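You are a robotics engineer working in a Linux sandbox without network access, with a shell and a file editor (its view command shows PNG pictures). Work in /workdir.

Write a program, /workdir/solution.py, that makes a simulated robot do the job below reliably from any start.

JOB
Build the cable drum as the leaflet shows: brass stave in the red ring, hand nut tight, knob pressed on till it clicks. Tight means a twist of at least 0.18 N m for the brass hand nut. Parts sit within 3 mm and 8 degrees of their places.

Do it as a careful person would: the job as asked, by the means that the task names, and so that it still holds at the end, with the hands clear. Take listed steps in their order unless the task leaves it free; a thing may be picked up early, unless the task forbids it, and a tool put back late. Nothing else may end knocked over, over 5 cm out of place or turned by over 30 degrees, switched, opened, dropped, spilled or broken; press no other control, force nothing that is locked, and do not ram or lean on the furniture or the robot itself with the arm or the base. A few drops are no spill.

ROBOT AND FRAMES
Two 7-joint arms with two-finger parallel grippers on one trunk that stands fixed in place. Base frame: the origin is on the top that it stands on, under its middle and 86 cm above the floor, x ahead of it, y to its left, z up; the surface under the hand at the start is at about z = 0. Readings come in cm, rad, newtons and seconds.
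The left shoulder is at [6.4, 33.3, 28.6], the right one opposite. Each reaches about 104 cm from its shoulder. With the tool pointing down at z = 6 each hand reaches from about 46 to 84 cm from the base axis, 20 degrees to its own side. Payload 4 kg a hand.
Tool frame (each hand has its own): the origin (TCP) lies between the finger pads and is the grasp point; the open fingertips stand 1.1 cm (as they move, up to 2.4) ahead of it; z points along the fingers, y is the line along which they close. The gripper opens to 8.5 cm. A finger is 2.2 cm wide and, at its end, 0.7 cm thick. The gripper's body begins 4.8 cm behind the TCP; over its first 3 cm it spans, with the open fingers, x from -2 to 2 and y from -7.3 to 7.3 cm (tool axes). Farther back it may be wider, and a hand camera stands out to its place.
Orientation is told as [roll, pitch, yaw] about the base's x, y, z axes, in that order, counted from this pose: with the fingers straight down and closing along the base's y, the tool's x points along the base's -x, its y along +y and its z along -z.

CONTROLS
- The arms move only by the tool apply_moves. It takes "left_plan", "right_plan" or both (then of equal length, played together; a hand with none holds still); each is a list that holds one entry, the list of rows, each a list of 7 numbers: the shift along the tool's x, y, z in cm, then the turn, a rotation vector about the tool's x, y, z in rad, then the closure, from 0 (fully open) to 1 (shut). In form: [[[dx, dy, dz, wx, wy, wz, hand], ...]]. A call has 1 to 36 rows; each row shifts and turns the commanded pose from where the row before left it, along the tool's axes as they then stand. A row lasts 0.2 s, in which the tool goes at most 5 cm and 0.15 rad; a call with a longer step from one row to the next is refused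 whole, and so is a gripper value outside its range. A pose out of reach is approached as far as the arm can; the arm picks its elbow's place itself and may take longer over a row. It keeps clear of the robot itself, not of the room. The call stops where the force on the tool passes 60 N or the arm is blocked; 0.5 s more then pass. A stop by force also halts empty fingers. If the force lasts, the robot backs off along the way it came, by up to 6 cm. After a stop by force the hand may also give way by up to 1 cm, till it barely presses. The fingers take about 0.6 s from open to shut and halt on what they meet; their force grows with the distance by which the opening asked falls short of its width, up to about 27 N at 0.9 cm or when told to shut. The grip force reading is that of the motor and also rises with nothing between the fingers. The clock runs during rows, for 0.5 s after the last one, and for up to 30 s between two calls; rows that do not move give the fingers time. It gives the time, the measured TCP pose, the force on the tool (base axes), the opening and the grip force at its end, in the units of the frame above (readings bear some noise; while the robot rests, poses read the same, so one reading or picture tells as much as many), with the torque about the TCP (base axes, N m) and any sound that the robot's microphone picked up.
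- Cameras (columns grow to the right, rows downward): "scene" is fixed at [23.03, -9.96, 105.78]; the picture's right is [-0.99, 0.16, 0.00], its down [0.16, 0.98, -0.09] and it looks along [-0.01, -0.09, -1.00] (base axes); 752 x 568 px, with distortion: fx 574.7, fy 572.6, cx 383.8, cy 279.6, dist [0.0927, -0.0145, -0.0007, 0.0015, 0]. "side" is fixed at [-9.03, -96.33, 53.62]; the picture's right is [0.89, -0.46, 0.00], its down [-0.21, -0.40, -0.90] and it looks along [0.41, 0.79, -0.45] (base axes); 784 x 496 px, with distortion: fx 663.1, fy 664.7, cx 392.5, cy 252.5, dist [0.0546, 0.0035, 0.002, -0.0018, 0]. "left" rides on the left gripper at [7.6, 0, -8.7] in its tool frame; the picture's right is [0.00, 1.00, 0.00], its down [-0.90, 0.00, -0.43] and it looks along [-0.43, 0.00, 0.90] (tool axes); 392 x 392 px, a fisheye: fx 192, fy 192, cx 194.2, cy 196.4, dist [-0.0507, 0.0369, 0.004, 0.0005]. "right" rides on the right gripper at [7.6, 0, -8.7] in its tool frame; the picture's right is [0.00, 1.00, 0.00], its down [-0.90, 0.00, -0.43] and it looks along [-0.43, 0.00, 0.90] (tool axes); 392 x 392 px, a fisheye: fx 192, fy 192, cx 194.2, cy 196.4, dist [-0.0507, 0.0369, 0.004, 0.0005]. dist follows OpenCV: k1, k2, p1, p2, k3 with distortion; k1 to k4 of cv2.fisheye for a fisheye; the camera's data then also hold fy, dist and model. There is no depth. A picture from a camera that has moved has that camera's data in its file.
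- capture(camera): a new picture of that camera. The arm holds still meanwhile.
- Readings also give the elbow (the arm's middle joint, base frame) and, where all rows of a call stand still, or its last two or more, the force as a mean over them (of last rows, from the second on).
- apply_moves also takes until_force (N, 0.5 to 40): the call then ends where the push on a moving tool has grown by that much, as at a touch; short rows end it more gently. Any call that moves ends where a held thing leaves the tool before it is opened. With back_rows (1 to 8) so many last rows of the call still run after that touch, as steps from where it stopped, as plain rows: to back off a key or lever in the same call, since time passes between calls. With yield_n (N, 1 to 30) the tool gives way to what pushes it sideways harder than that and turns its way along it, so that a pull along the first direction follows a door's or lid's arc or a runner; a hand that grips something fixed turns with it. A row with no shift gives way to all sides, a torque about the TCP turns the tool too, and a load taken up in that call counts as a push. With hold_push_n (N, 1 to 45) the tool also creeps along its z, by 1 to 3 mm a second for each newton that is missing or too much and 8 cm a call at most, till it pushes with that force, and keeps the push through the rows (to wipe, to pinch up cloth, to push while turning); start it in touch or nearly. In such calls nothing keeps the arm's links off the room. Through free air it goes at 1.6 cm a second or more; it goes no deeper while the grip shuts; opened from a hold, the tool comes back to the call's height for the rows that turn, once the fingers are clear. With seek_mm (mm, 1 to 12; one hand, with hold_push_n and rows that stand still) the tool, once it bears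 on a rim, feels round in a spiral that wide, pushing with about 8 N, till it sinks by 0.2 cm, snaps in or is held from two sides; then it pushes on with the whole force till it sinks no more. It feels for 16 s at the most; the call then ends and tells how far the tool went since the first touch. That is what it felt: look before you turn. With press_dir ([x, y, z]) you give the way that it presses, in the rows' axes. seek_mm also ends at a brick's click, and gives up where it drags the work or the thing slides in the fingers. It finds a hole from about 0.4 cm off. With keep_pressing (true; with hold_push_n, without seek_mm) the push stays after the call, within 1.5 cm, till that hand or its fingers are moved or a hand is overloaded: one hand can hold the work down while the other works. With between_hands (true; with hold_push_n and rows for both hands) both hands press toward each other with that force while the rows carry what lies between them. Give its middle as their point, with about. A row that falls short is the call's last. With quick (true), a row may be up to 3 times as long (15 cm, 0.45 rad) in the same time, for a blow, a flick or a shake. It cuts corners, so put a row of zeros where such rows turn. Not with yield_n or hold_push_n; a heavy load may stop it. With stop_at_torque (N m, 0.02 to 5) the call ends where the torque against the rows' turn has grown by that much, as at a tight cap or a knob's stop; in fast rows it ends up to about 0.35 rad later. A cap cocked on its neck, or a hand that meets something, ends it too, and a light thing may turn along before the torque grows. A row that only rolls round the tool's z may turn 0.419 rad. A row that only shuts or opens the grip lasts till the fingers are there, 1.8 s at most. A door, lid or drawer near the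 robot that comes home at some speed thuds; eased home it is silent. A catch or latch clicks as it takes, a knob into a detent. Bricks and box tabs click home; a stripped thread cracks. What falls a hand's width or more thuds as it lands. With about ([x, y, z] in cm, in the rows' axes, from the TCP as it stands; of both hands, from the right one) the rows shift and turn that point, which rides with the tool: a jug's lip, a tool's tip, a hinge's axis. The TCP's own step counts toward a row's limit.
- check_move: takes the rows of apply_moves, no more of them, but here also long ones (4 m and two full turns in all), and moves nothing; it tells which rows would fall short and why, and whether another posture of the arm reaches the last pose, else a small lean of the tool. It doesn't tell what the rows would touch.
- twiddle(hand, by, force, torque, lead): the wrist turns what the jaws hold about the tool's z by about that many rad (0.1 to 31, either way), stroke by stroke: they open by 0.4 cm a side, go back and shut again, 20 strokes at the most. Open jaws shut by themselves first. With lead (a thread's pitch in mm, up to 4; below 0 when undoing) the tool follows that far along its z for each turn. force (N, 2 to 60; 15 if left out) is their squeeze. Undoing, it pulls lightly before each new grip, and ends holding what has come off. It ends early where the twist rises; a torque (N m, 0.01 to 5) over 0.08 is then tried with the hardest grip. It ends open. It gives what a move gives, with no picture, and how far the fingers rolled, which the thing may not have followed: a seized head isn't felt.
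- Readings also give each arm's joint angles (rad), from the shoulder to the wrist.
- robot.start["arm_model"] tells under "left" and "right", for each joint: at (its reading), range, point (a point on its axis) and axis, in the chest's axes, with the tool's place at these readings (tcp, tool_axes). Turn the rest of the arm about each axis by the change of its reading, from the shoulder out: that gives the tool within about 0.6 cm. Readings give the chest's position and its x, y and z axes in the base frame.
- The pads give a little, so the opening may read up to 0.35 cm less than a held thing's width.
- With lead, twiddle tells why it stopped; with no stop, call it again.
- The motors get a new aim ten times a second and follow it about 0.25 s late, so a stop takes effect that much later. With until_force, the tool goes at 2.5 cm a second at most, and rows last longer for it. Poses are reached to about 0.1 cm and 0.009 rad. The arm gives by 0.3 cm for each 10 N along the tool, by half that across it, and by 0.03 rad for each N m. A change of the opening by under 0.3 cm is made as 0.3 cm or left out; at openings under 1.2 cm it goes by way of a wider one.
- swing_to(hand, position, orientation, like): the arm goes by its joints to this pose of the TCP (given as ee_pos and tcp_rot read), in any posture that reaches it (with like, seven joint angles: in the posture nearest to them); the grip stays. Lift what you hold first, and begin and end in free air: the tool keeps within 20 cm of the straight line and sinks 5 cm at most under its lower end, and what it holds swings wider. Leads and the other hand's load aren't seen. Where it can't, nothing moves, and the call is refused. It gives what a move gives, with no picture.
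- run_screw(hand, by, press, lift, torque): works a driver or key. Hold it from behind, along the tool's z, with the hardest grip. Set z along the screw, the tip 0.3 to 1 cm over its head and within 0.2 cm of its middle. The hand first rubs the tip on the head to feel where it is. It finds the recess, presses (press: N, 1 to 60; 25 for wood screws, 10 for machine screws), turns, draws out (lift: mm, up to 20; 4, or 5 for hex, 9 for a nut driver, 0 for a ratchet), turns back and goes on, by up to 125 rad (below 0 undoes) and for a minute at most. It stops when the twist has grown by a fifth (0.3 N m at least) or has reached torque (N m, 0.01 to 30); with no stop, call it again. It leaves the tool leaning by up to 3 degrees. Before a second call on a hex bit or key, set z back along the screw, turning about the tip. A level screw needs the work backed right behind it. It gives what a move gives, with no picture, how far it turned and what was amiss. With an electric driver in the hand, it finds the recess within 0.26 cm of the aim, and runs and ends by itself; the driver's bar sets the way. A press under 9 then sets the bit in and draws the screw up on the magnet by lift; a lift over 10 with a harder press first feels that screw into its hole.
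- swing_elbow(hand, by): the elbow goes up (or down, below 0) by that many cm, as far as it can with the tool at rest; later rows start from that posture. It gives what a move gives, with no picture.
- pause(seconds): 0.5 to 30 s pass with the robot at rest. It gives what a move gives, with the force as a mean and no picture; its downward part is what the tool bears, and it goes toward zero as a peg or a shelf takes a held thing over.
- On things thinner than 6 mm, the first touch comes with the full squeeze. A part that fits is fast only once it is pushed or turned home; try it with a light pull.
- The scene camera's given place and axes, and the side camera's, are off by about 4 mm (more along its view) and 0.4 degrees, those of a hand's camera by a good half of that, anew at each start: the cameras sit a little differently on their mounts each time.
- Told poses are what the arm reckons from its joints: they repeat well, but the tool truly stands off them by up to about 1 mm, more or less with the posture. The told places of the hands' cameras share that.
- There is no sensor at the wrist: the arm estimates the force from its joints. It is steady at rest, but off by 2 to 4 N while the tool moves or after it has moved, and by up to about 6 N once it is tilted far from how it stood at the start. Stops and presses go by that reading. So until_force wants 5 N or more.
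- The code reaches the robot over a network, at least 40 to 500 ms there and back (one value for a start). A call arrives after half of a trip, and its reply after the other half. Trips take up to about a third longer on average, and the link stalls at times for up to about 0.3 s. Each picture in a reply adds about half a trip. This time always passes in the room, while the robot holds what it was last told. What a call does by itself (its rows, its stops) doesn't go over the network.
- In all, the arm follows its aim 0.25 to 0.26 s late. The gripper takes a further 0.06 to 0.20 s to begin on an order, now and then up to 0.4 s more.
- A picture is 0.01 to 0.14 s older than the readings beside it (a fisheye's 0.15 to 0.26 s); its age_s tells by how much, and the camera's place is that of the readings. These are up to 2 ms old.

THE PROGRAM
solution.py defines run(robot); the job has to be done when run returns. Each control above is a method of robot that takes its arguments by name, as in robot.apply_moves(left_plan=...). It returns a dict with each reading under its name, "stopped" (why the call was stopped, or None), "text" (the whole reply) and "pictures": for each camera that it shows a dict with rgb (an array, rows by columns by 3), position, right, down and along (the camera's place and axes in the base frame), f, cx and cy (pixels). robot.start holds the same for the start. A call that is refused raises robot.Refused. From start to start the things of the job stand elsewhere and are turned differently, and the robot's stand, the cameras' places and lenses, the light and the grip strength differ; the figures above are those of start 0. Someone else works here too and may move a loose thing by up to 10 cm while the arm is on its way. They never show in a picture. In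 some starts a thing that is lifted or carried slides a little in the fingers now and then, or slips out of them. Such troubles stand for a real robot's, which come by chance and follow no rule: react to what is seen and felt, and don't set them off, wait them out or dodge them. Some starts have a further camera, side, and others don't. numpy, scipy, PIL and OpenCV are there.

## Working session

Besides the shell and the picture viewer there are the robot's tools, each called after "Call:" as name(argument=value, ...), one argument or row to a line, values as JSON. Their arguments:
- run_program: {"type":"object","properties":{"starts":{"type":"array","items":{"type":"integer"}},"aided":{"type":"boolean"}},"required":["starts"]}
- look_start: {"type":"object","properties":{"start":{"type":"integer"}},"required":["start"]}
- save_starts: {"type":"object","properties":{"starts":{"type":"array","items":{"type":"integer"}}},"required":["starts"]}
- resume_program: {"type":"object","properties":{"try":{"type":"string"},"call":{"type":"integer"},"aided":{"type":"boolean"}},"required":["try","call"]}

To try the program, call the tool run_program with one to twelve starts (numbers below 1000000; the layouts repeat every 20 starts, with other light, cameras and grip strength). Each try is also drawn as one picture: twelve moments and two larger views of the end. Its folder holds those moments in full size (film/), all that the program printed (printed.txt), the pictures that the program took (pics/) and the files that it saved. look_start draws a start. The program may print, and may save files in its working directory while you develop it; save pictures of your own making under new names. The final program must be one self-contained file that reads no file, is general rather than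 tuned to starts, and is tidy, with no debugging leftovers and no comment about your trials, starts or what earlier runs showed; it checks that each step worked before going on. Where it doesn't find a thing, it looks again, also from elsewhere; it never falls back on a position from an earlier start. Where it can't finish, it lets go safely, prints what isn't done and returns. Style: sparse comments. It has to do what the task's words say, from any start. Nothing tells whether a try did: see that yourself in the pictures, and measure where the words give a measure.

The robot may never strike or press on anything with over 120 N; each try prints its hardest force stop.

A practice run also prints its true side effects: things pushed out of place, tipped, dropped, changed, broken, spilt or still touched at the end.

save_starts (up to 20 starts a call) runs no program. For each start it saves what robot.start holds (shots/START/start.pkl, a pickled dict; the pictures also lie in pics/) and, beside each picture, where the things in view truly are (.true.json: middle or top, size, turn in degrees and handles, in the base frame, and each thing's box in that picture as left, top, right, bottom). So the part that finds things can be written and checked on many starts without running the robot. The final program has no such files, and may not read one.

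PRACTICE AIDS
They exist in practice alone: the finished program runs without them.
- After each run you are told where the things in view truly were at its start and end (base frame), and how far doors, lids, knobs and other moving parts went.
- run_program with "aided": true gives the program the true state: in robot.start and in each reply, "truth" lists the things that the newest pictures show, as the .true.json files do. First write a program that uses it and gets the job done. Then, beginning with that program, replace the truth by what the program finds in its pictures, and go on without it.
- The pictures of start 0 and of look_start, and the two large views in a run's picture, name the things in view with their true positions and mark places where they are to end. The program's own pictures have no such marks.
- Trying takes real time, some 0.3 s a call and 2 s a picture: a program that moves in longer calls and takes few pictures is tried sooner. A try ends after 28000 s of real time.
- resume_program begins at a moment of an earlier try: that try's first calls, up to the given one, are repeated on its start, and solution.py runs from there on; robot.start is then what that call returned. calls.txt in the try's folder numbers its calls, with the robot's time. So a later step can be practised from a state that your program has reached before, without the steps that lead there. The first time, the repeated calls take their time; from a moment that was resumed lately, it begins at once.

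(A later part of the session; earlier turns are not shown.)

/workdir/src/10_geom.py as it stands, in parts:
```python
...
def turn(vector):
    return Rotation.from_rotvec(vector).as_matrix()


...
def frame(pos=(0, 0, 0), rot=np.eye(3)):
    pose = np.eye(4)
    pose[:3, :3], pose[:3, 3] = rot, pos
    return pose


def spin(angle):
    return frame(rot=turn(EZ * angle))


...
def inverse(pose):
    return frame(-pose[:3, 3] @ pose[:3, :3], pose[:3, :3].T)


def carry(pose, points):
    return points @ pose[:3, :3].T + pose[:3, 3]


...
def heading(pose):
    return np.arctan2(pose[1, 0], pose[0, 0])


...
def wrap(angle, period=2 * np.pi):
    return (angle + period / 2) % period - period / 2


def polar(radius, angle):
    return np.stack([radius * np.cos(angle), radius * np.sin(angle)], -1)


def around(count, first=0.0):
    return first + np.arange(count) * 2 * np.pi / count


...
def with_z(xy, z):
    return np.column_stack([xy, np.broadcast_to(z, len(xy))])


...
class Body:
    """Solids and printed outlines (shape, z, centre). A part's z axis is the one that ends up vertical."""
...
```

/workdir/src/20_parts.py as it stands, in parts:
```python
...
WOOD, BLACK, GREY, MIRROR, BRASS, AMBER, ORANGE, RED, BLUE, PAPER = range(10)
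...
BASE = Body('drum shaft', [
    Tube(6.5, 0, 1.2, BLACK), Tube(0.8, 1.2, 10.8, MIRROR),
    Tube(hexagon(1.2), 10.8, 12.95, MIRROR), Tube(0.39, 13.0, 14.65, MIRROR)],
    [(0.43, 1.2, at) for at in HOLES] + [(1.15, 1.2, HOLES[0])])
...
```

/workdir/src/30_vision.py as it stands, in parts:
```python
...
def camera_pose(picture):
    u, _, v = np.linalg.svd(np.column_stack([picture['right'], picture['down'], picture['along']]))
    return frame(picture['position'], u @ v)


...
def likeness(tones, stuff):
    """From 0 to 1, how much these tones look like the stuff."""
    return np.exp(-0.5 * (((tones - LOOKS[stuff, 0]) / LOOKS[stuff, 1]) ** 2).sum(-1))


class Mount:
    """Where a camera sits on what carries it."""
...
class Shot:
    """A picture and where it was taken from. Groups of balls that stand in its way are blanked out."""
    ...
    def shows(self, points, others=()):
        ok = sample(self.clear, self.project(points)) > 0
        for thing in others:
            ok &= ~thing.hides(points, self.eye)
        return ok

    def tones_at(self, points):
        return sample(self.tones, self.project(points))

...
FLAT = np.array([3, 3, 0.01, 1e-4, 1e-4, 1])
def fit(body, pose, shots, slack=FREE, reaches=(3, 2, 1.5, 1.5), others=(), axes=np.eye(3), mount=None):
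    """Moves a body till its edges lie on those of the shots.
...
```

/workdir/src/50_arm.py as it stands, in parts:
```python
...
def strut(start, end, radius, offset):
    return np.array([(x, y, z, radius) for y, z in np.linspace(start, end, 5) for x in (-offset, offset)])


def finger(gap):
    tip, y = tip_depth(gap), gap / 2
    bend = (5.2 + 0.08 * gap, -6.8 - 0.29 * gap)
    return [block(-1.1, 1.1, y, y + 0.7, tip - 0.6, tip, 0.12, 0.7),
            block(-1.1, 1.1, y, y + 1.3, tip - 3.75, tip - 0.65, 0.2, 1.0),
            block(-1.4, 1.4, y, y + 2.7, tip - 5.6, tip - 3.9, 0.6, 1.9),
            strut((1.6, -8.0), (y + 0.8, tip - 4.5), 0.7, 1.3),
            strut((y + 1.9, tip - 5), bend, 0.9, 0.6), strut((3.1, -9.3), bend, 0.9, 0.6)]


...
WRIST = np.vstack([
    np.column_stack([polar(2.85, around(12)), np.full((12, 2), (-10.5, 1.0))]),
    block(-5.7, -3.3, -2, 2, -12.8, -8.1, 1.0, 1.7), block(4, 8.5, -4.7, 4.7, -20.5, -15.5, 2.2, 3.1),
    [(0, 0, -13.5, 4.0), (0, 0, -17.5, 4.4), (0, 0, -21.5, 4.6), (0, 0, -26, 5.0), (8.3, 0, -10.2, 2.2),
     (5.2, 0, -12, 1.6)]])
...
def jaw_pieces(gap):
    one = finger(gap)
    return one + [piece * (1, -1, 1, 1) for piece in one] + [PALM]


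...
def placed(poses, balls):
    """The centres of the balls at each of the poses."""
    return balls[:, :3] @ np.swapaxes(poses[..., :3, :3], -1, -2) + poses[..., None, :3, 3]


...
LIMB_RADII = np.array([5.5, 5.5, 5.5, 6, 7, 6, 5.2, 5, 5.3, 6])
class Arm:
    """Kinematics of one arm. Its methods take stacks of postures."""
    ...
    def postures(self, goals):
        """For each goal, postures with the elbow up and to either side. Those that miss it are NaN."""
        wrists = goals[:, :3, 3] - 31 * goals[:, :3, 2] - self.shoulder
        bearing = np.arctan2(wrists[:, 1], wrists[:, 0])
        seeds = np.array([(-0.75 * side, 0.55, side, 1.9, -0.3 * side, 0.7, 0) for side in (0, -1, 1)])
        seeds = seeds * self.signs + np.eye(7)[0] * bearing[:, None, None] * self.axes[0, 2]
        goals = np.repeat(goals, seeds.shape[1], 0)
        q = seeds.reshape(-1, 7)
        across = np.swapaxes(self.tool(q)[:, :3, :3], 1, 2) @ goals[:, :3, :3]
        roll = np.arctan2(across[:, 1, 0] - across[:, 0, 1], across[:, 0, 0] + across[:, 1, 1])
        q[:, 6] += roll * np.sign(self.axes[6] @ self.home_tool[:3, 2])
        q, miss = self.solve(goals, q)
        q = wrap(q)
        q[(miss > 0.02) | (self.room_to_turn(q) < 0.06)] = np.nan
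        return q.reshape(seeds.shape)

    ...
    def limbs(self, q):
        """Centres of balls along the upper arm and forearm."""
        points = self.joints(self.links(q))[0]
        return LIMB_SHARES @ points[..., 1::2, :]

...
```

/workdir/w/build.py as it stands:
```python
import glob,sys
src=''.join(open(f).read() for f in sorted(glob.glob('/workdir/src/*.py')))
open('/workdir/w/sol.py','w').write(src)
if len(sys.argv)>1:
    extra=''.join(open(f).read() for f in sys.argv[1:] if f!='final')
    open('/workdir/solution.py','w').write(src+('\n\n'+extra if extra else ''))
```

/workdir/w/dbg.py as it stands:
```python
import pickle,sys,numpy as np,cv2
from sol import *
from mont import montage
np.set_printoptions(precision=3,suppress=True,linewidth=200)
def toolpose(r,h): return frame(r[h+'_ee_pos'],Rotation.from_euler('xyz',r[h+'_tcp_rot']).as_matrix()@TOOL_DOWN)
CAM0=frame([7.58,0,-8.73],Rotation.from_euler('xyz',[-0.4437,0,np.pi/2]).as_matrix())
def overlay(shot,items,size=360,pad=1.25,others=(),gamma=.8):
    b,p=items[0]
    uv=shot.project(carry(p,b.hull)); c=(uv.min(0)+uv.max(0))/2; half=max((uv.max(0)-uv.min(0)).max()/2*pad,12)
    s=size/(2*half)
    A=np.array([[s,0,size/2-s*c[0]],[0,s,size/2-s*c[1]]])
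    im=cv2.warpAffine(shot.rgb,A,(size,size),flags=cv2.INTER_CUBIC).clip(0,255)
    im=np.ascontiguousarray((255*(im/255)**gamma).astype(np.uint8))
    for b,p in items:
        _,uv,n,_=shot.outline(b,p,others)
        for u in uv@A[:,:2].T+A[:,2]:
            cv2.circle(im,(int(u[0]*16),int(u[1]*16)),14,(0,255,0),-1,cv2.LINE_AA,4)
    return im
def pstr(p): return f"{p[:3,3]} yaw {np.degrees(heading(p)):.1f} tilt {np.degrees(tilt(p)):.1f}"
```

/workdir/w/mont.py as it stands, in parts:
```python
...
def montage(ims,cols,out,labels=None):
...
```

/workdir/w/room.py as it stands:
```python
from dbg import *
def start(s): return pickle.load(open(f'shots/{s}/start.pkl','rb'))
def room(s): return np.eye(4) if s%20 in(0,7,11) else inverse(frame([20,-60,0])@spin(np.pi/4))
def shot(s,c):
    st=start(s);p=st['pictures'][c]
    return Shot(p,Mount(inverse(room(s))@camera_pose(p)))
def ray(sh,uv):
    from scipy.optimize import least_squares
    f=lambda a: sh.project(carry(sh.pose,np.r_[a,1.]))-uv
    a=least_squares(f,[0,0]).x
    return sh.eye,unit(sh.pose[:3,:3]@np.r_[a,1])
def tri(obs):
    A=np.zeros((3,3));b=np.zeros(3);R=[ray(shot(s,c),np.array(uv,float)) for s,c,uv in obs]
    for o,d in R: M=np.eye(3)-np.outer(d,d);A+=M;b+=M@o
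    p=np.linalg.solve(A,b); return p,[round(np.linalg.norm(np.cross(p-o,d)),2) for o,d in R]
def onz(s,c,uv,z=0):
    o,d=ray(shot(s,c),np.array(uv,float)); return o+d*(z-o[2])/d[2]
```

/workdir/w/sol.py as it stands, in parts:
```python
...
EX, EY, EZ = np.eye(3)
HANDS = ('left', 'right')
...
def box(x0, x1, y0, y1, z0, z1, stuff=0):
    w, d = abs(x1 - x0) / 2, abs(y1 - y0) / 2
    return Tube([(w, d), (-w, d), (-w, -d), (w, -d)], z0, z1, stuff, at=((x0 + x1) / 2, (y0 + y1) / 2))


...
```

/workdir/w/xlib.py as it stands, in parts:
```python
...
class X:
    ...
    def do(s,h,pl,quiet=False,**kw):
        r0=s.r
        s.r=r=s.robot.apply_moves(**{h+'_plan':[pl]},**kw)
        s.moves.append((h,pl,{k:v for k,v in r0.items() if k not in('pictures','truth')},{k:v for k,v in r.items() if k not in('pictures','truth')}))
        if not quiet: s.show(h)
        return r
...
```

View /workdir/w/m.png

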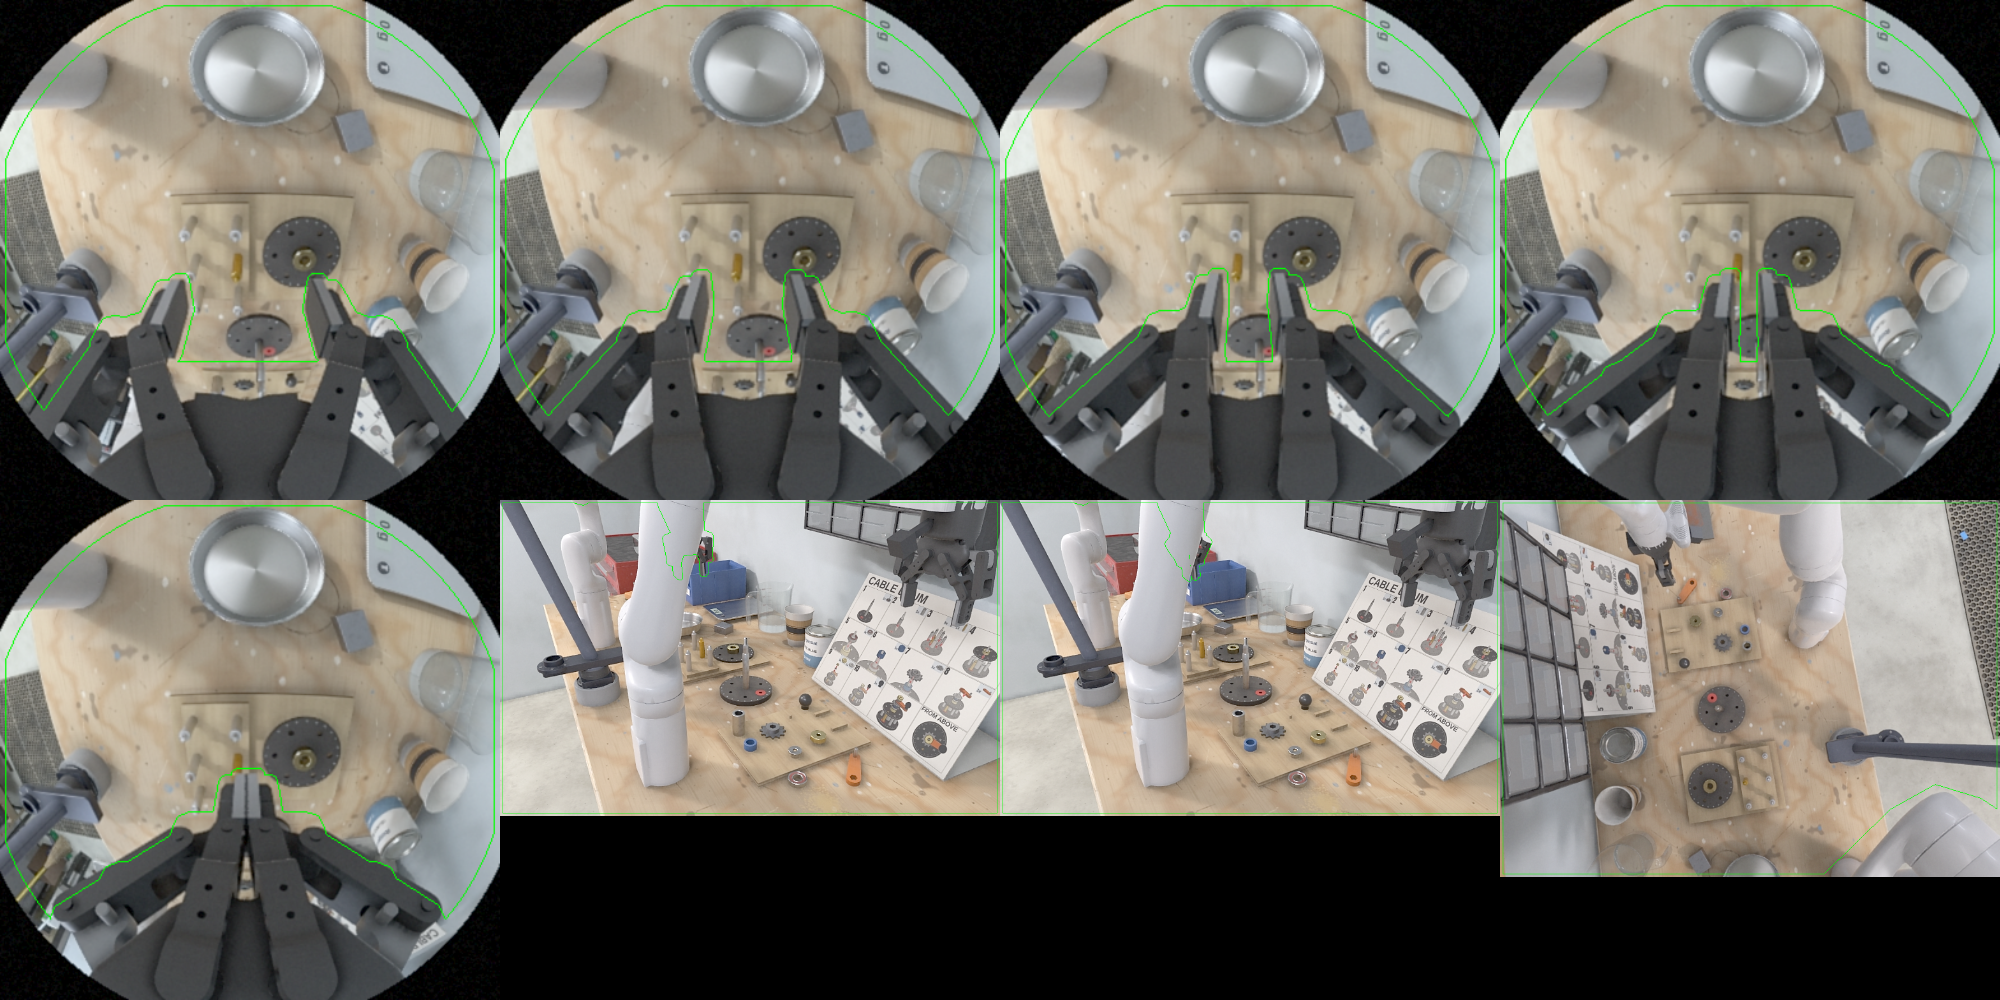

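```bash
cd /workdir; python3 - <<'E'
s=open('src/50_arm.py').read()
s=s.replace("(5.2 + 0.08 * gap, -6.8 - 0.29 * gap)","(5.6 + 0.15 * gap, -6.8 - 0.25 * gap)")
s=s.replace("strut((y + 1.9, tip - 5), bend, 0.9, 0.6), strut((3.1, -9.3), bend, 0.9, 0.6)","strut((y + 2.2, tip - 4.9), bend, 0.9, 0.8), strut((3.1, -9.3), bend, 0.9, 0.8)")
s=s.replace("(-0.75 * side, 0.55, side, 1.9, -0.3 * side, 0.7, 0)","(0.7 * side, 0.6, 0.8 * side, 1.9, -0.8 * side, 0.7, 0)")
open('src/50_arm.py','w').write(s)
s=open('src/20_parts.py').read()
s=s.rstrip()+'''

# The leaflet's frame: the middle of its foot, x toward the wall. The sheet leans back along its own x.
SHEET, SHEET_LEAN = Body('leaflet', [box(0, 30.5, -20.5, 20.5, -0.2, 0, PAPER)]), frame(rot=turn(-1.09 * EY))


'''
open('src/20_parts.py','w').write(s)
E
cat > src/40_find.py <<'E'
# ---------------------------------------------------------------- finding things

def seen_as(shots, points, stuff, others=()):
    """How much each point looks like the stuff, on average over the shots that show it, and how many do."""
    flat = points.reshape(-1, 3)
    total, count = np.zeros((2, len(flat)))
    for shot in shots:
        shown = shot.shows(flat, others)
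        total += shown * likeness(shot.tones_at(flat), stuff)
        count += shown
    return (total / (count + 0.3)).reshape(points.shape[:-1]), count.reshape(points.shape[:-1])


def spots(shots, stuff, area, heights, radius, count, others=()):
    """The places in the area (two corners) that look most like a patch of the stuff with this radius."""
    pitch = max(0.3, radius / 8)
    grid = np.stack(np.meshgrid(*(np.arange(a, b, pitch) for a, b in zip(*area)), heights, indexing='ij'), -1)
    like, size = seen_as(shots, grid, stuff, others)[0], radius / pitch
    score = ndimage.gaussian_filter(like, (0.55 * size, 0.55 * size, 0))
    score -= 0.7 * ndimage.gaussian_filter(like, (1.3 * size, 1.3 * size, 0))
    width = 2 * int(size) + 1
    peaks = score == ndimage.maximum_filter(score, (width, width, 2 * len(heights)))
    order = np.argsort(-score[peaks])[:count]
    return grid[peaks][order], score[peaks][order]


def find_base(shots):
    """The black disc that has a red ring on its circle of holes."""
    angles, best = around(72), (0.02, None)
    for centre, score in zip(*spots(shots, BLACK, ((0, -65), (85, 65)), [1.2], 6.5, 8)):
        red = seen_as(shots, centre + with_z(polar(4.2, angles), 0)[:, None] + with_z(polar(0.8, around(8)), 0), RED)[0]
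        red = ndimage.gaussian_filter1d(red.mean(1), 1.5, mode='wrap')
        if score * np.ptp(red) > best[0]:
            best = score * np.ptp(red), frame(centre * (1, 1, 0)) @ spin(angles[red.argmax()] + np.pi / 2)
    return best[1] is not None and fit(BASE, best[1], shots, FLAT, (6, 5, 4, 3, 2))


def find_leaflet(shots, near):
    """The frame of the leaflet that faces the point near."""
    def lattice(xs, ys):
        return with_z(np.array(list(itertools.product(xs, ys))), 0)

    paper = carry(SHEET_LEAN, lattice((0.8, 4, 9, 15), np.linspace(-19.5, 19.5, 9)))
    wood = np.vstack([lattice((-1, -3), np.linspace(-19.5, 19.5, 9)), lattice((1, 4), (-24, -22, 22, 24))])

    def best_of(poses):
        turned = np.swapaxes(poses[:, :3, :3], 1, 2)
        score = 0
        for points, sign in ((paper, 1), (wood, -1)):
            points = points @ turned + poses[:, None, :3, 3]
            score = score + sign * (seen_as(shots, points, PAPER)[0] - seen_as(shots, points, WOOD)[0]).mean(1)
        return poses[score.argmax()], score.max()

    shifts = np.array([frame((x, y, 0)) for x in np.arange(9, 40, 2.0) for y in np.arange(-39, 40, 6.0)])
    pose, _ = best_of(np.concatenate([frame(near * (1, 1, 0)) @ spin(a) @ shifts for a in around(36)]))
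    for step in (1.2, 0.4):
        pose, score = best_of(np.array([pose @ frame((x * step, y * step * 1.5, 0)) @ spin(a * step * 0.03)
                                        for x, y, a in itertools.product(range(-3, 4), repeat=3)]))
    return pose, score


E
cat >> w/room.py <<'E'
import json,glob
def truth(s):
    T={}
    for f in glob.glob(f'shots/{s%20}/pics/*.true.json'):
        for t in json.load(open(f))['things']: T[(t['name'],tuple(t['centre']))]=t
    return list(T.values())
def arms(st):
    chest=frame(st['chest position'],np.array(st['chest axes']).T)
    return {h:Arm(st['arm_model'][h],chest) for h in HANDS}
def blockers(A,r,cam):
    out=[]
    for h in HANDS:
        T=toolpose(r,h); P=jaw_pieces(round(r[h+'_finger_gap'],1))+([] if cam==h else [WRIST])
        out+=[np.column_stack([placed(T,b),b[:,3]]) for b in P]
        if cam!=h:
            L=np.column_stack([A[h].limbs(np.array(r[h+'_joint angles'])),LIMB_RADII]); out+=[L[:5],L[4:]]
    return out
def start_shots(s):
    st=start(s);A=arms(st)
    return {c:Shot(p,Mount(camera_pose(p)),blockers=blockers(A,st,c)) for c,p in st['pictures'].items()}
E
cat > w/t2.py <<'E'
from room import *
import time
ims=[]
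for s in range(20):
    S=start_shots(s); sh=[S[c] for c in ('scene','left','right')]; t=time.time()
    b=find_base(sh); tr=[t for t in truth(s) if t['name'].startswith('flanged')][0]
    t1=time.time();L,sc=find_leaflet(sh,b.middle); t2=time.time()
    f=fit(SHEET,L@SHEET_LEAN,list(S.values()),FLAT*(1,1,1,1,1,.1),(8,6,4,3))
    print(s,b.pose[:2,3]-tr['centre'][:2],round(wrap(np.degrees(heading(b.pose))-tr['yaw'],360),1),round(b.support,2),'| leaf',pstr(inverse(room(s))@L),round(sc,2),'|',pstr(inverse(room(s))@f.pose@inverse(SHEET_LEAN)),round(f.support,2),round(t1-t,1),round(t2-t1,1))
    if s<8: ims.append(overlay(S['side' if s%2 else 'right'],[(SHEET,f.pose)],size=480,pad=1.1))
montage(ims,4,'w/m.png')
E
python3 w/build.py; python3 w/t2.py
```

```text
0 [-0.478  0.383] -0.8 0.41 | leaf [ 49.565 -38.103   0.   ] yaw -0.7 tilt 0.0 1.14 | [ 49.685 -38.365   0.001] yaw -1.4 tilt 0.0 0.33 0.1 0.6
1 [-0.056 -0.164] -0.2 0.54 | leaf [ 48.306 -47.789   0.   ] yaw -0.2 tilt 0.0 1.18 | [ 48.033 -45.887  -0.002] yaw -1.8 tilt 0.0 0.37 0.1 0.5
2 [ 0.161 -0.722] -0.6 0.41 | leaf [ 50.502 -39.45    0.   ] yaw 2.2 tilt 0.0 1.06 | [ 50.287 -38.723  -0.002] yaw 2.0 tilt 0.0 0.37 0.1 0.5
3 [ 0.068 -0.066] -0.1 0.43 | leaf [ 50.462 -44.543   0.   ] yaw 0.2 tilt 0.0 1.1 | [ 50.661 -43.832   0.   ] yaw -0.1 tilt 0.0 0.42 0.1 0.5
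4 [ 1.21 -1.33] 0.4 0.19 | leaf [ 50.094 -37.085   0.   ] yaw -0.2 tilt 0.0 1.12 | [ 49.995 -37.266   0.001] yaw -0.3 tilt 0.0 0.27 0.1 0.5
5 [-0.225  0.184] 0.5 0.51 | leaf [ 48.891 -38.671   0.   ] yaw -0.9 tilt 0.0 0.93 | [ 49.136 -37.834   0.002] yaw -1.8 tilt 0.0 0.36 0.1 0.5
6 [-0.51   0.067] 0.0 0.48 | leaf [ 46.354 -36.965   0.   ] yaw -0.5 tilt 0.0 1.04 | [ 46.3   -37.656  -0.001] yaw -0.5 tilt 0.0 0.45 0.1 0.5
7 [ 0.915 -0.345] 15.1 0.22 | leaf [ 49.615 -40.845   0.   ] yaw 2.1 tilt 0.0 1.16 | [ 49.265 -41.788  -0.002] yaw 1.3 tilt 0.0 0.39 0.1 0.5
8 [-0.018  0.122] -0.6 0.45 | leaf [ 48.087 -36.571   0.   ] yaw 2.2 tilt 0.0 1.08 | [ 48.009 -37.825  -0.001] yaw 2.9 tilt 0.0 0.42 0.1 0.5
9 [-0.359  0.065] -0.8 0.59 | leaf [ 49.7   -38.175   0.   ] yaw 1.6 tilt 0.0 1.12 | [ 49.97  -39.249   0.   ] yaw 0.9 tilt 0.0 0.36 0.1 0.5
10 [-0.046 -0.077] -0.7 0.49 | leaf [ 49.928 -40.618   0.   ] yaw -0.9 tilt 0.0 1.12 | [ 50.304 -39.871  -0.   ] yaw -1.1 tilt 0.0 0.28 0.1 0.5
11 [-0.333 -0.377] -0.2 0.45 | leaf [ 48.567 -36.577   0.   ] yaw -0.7 tilt 0.0 1.07 | [ 48.848 -37.401   0.   ] yaw 0.3 tilt 0.0 0.43 0.1 0.5
12 [-0.015  0.007] 0.3 0.53 | leaf [ 49.581 -37.101   0.   ] yaw 0.9 tilt 0.0 0.97 | [ 49.249 -37.104   0.   ] yaw -0.1 tilt 0.0 0.49 0.1 0.5
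13 [ 0.044 -0.776] -0.5 0.48 | leaf [ 49.562 -41.605   0.   ] yaw -0.9 tilt 0.0 1.05 | [ 49.365 -42.971   0.001] yaw 1.2 tilt 0.0 0.32 0.1 0.6
14 [-0.593  0.263] 0.5 0.39 | leaf [ 49.203 -38.938   0.   ] yaw -0.2 tilt 0.0 1.02 | [ 49.23  -38.073  -0.   ] yaw -0.3 tilt 0.0 0.39 0.1 0.5
15 [0.406 0.265] -0.2 0.36 | leaf [ 47.903 -42.016   0.   ] yaw -2.2 tilt 0.0 1.17 | [ 48.275 -40.95    0.002] yaw -2.5 tilt 0.0 0.3 0.1 0.5
16 [-0.889 -0.003] -0.2 0.26 | leaf [ 47.194 -41.235   0.   ] yaw 0.9 tilt 0.0 1.05 | [ 47.458 -39.89    0.001] yaw 0.0 tilt 0.0 0.35 0.1 0.5
17 [-0.255 -0.451] 2.2 0.43 | leaf [ 48.877 -43.089   0.   ] yaw 0.9 tilt 0.0 1.09 | [ 49.05  -43.939   0.002] yaw 1.4 tilt 0.0 0.31 0.1 0.5
18 [-0.249  0.171] -0.5 0.36 | leaf [ 49.377 -25.69    0.   ] yaw -15.0 tilt 0.0 0.83 | [ 49.492 -24.99   -0.   ] yaw -16.9 tilt 0.0 0.18 0.1 0.5
19 [-0.141 -0.133] 0.6 0.38 | leaf [ 48.251 -41.567   0.   ] yaw -0.2 tilt 0.0 1.15 | [ 48.304 -40.473   0.   ] yaw 0.6 tilt 0.0 0.32 0.1 0.5
```

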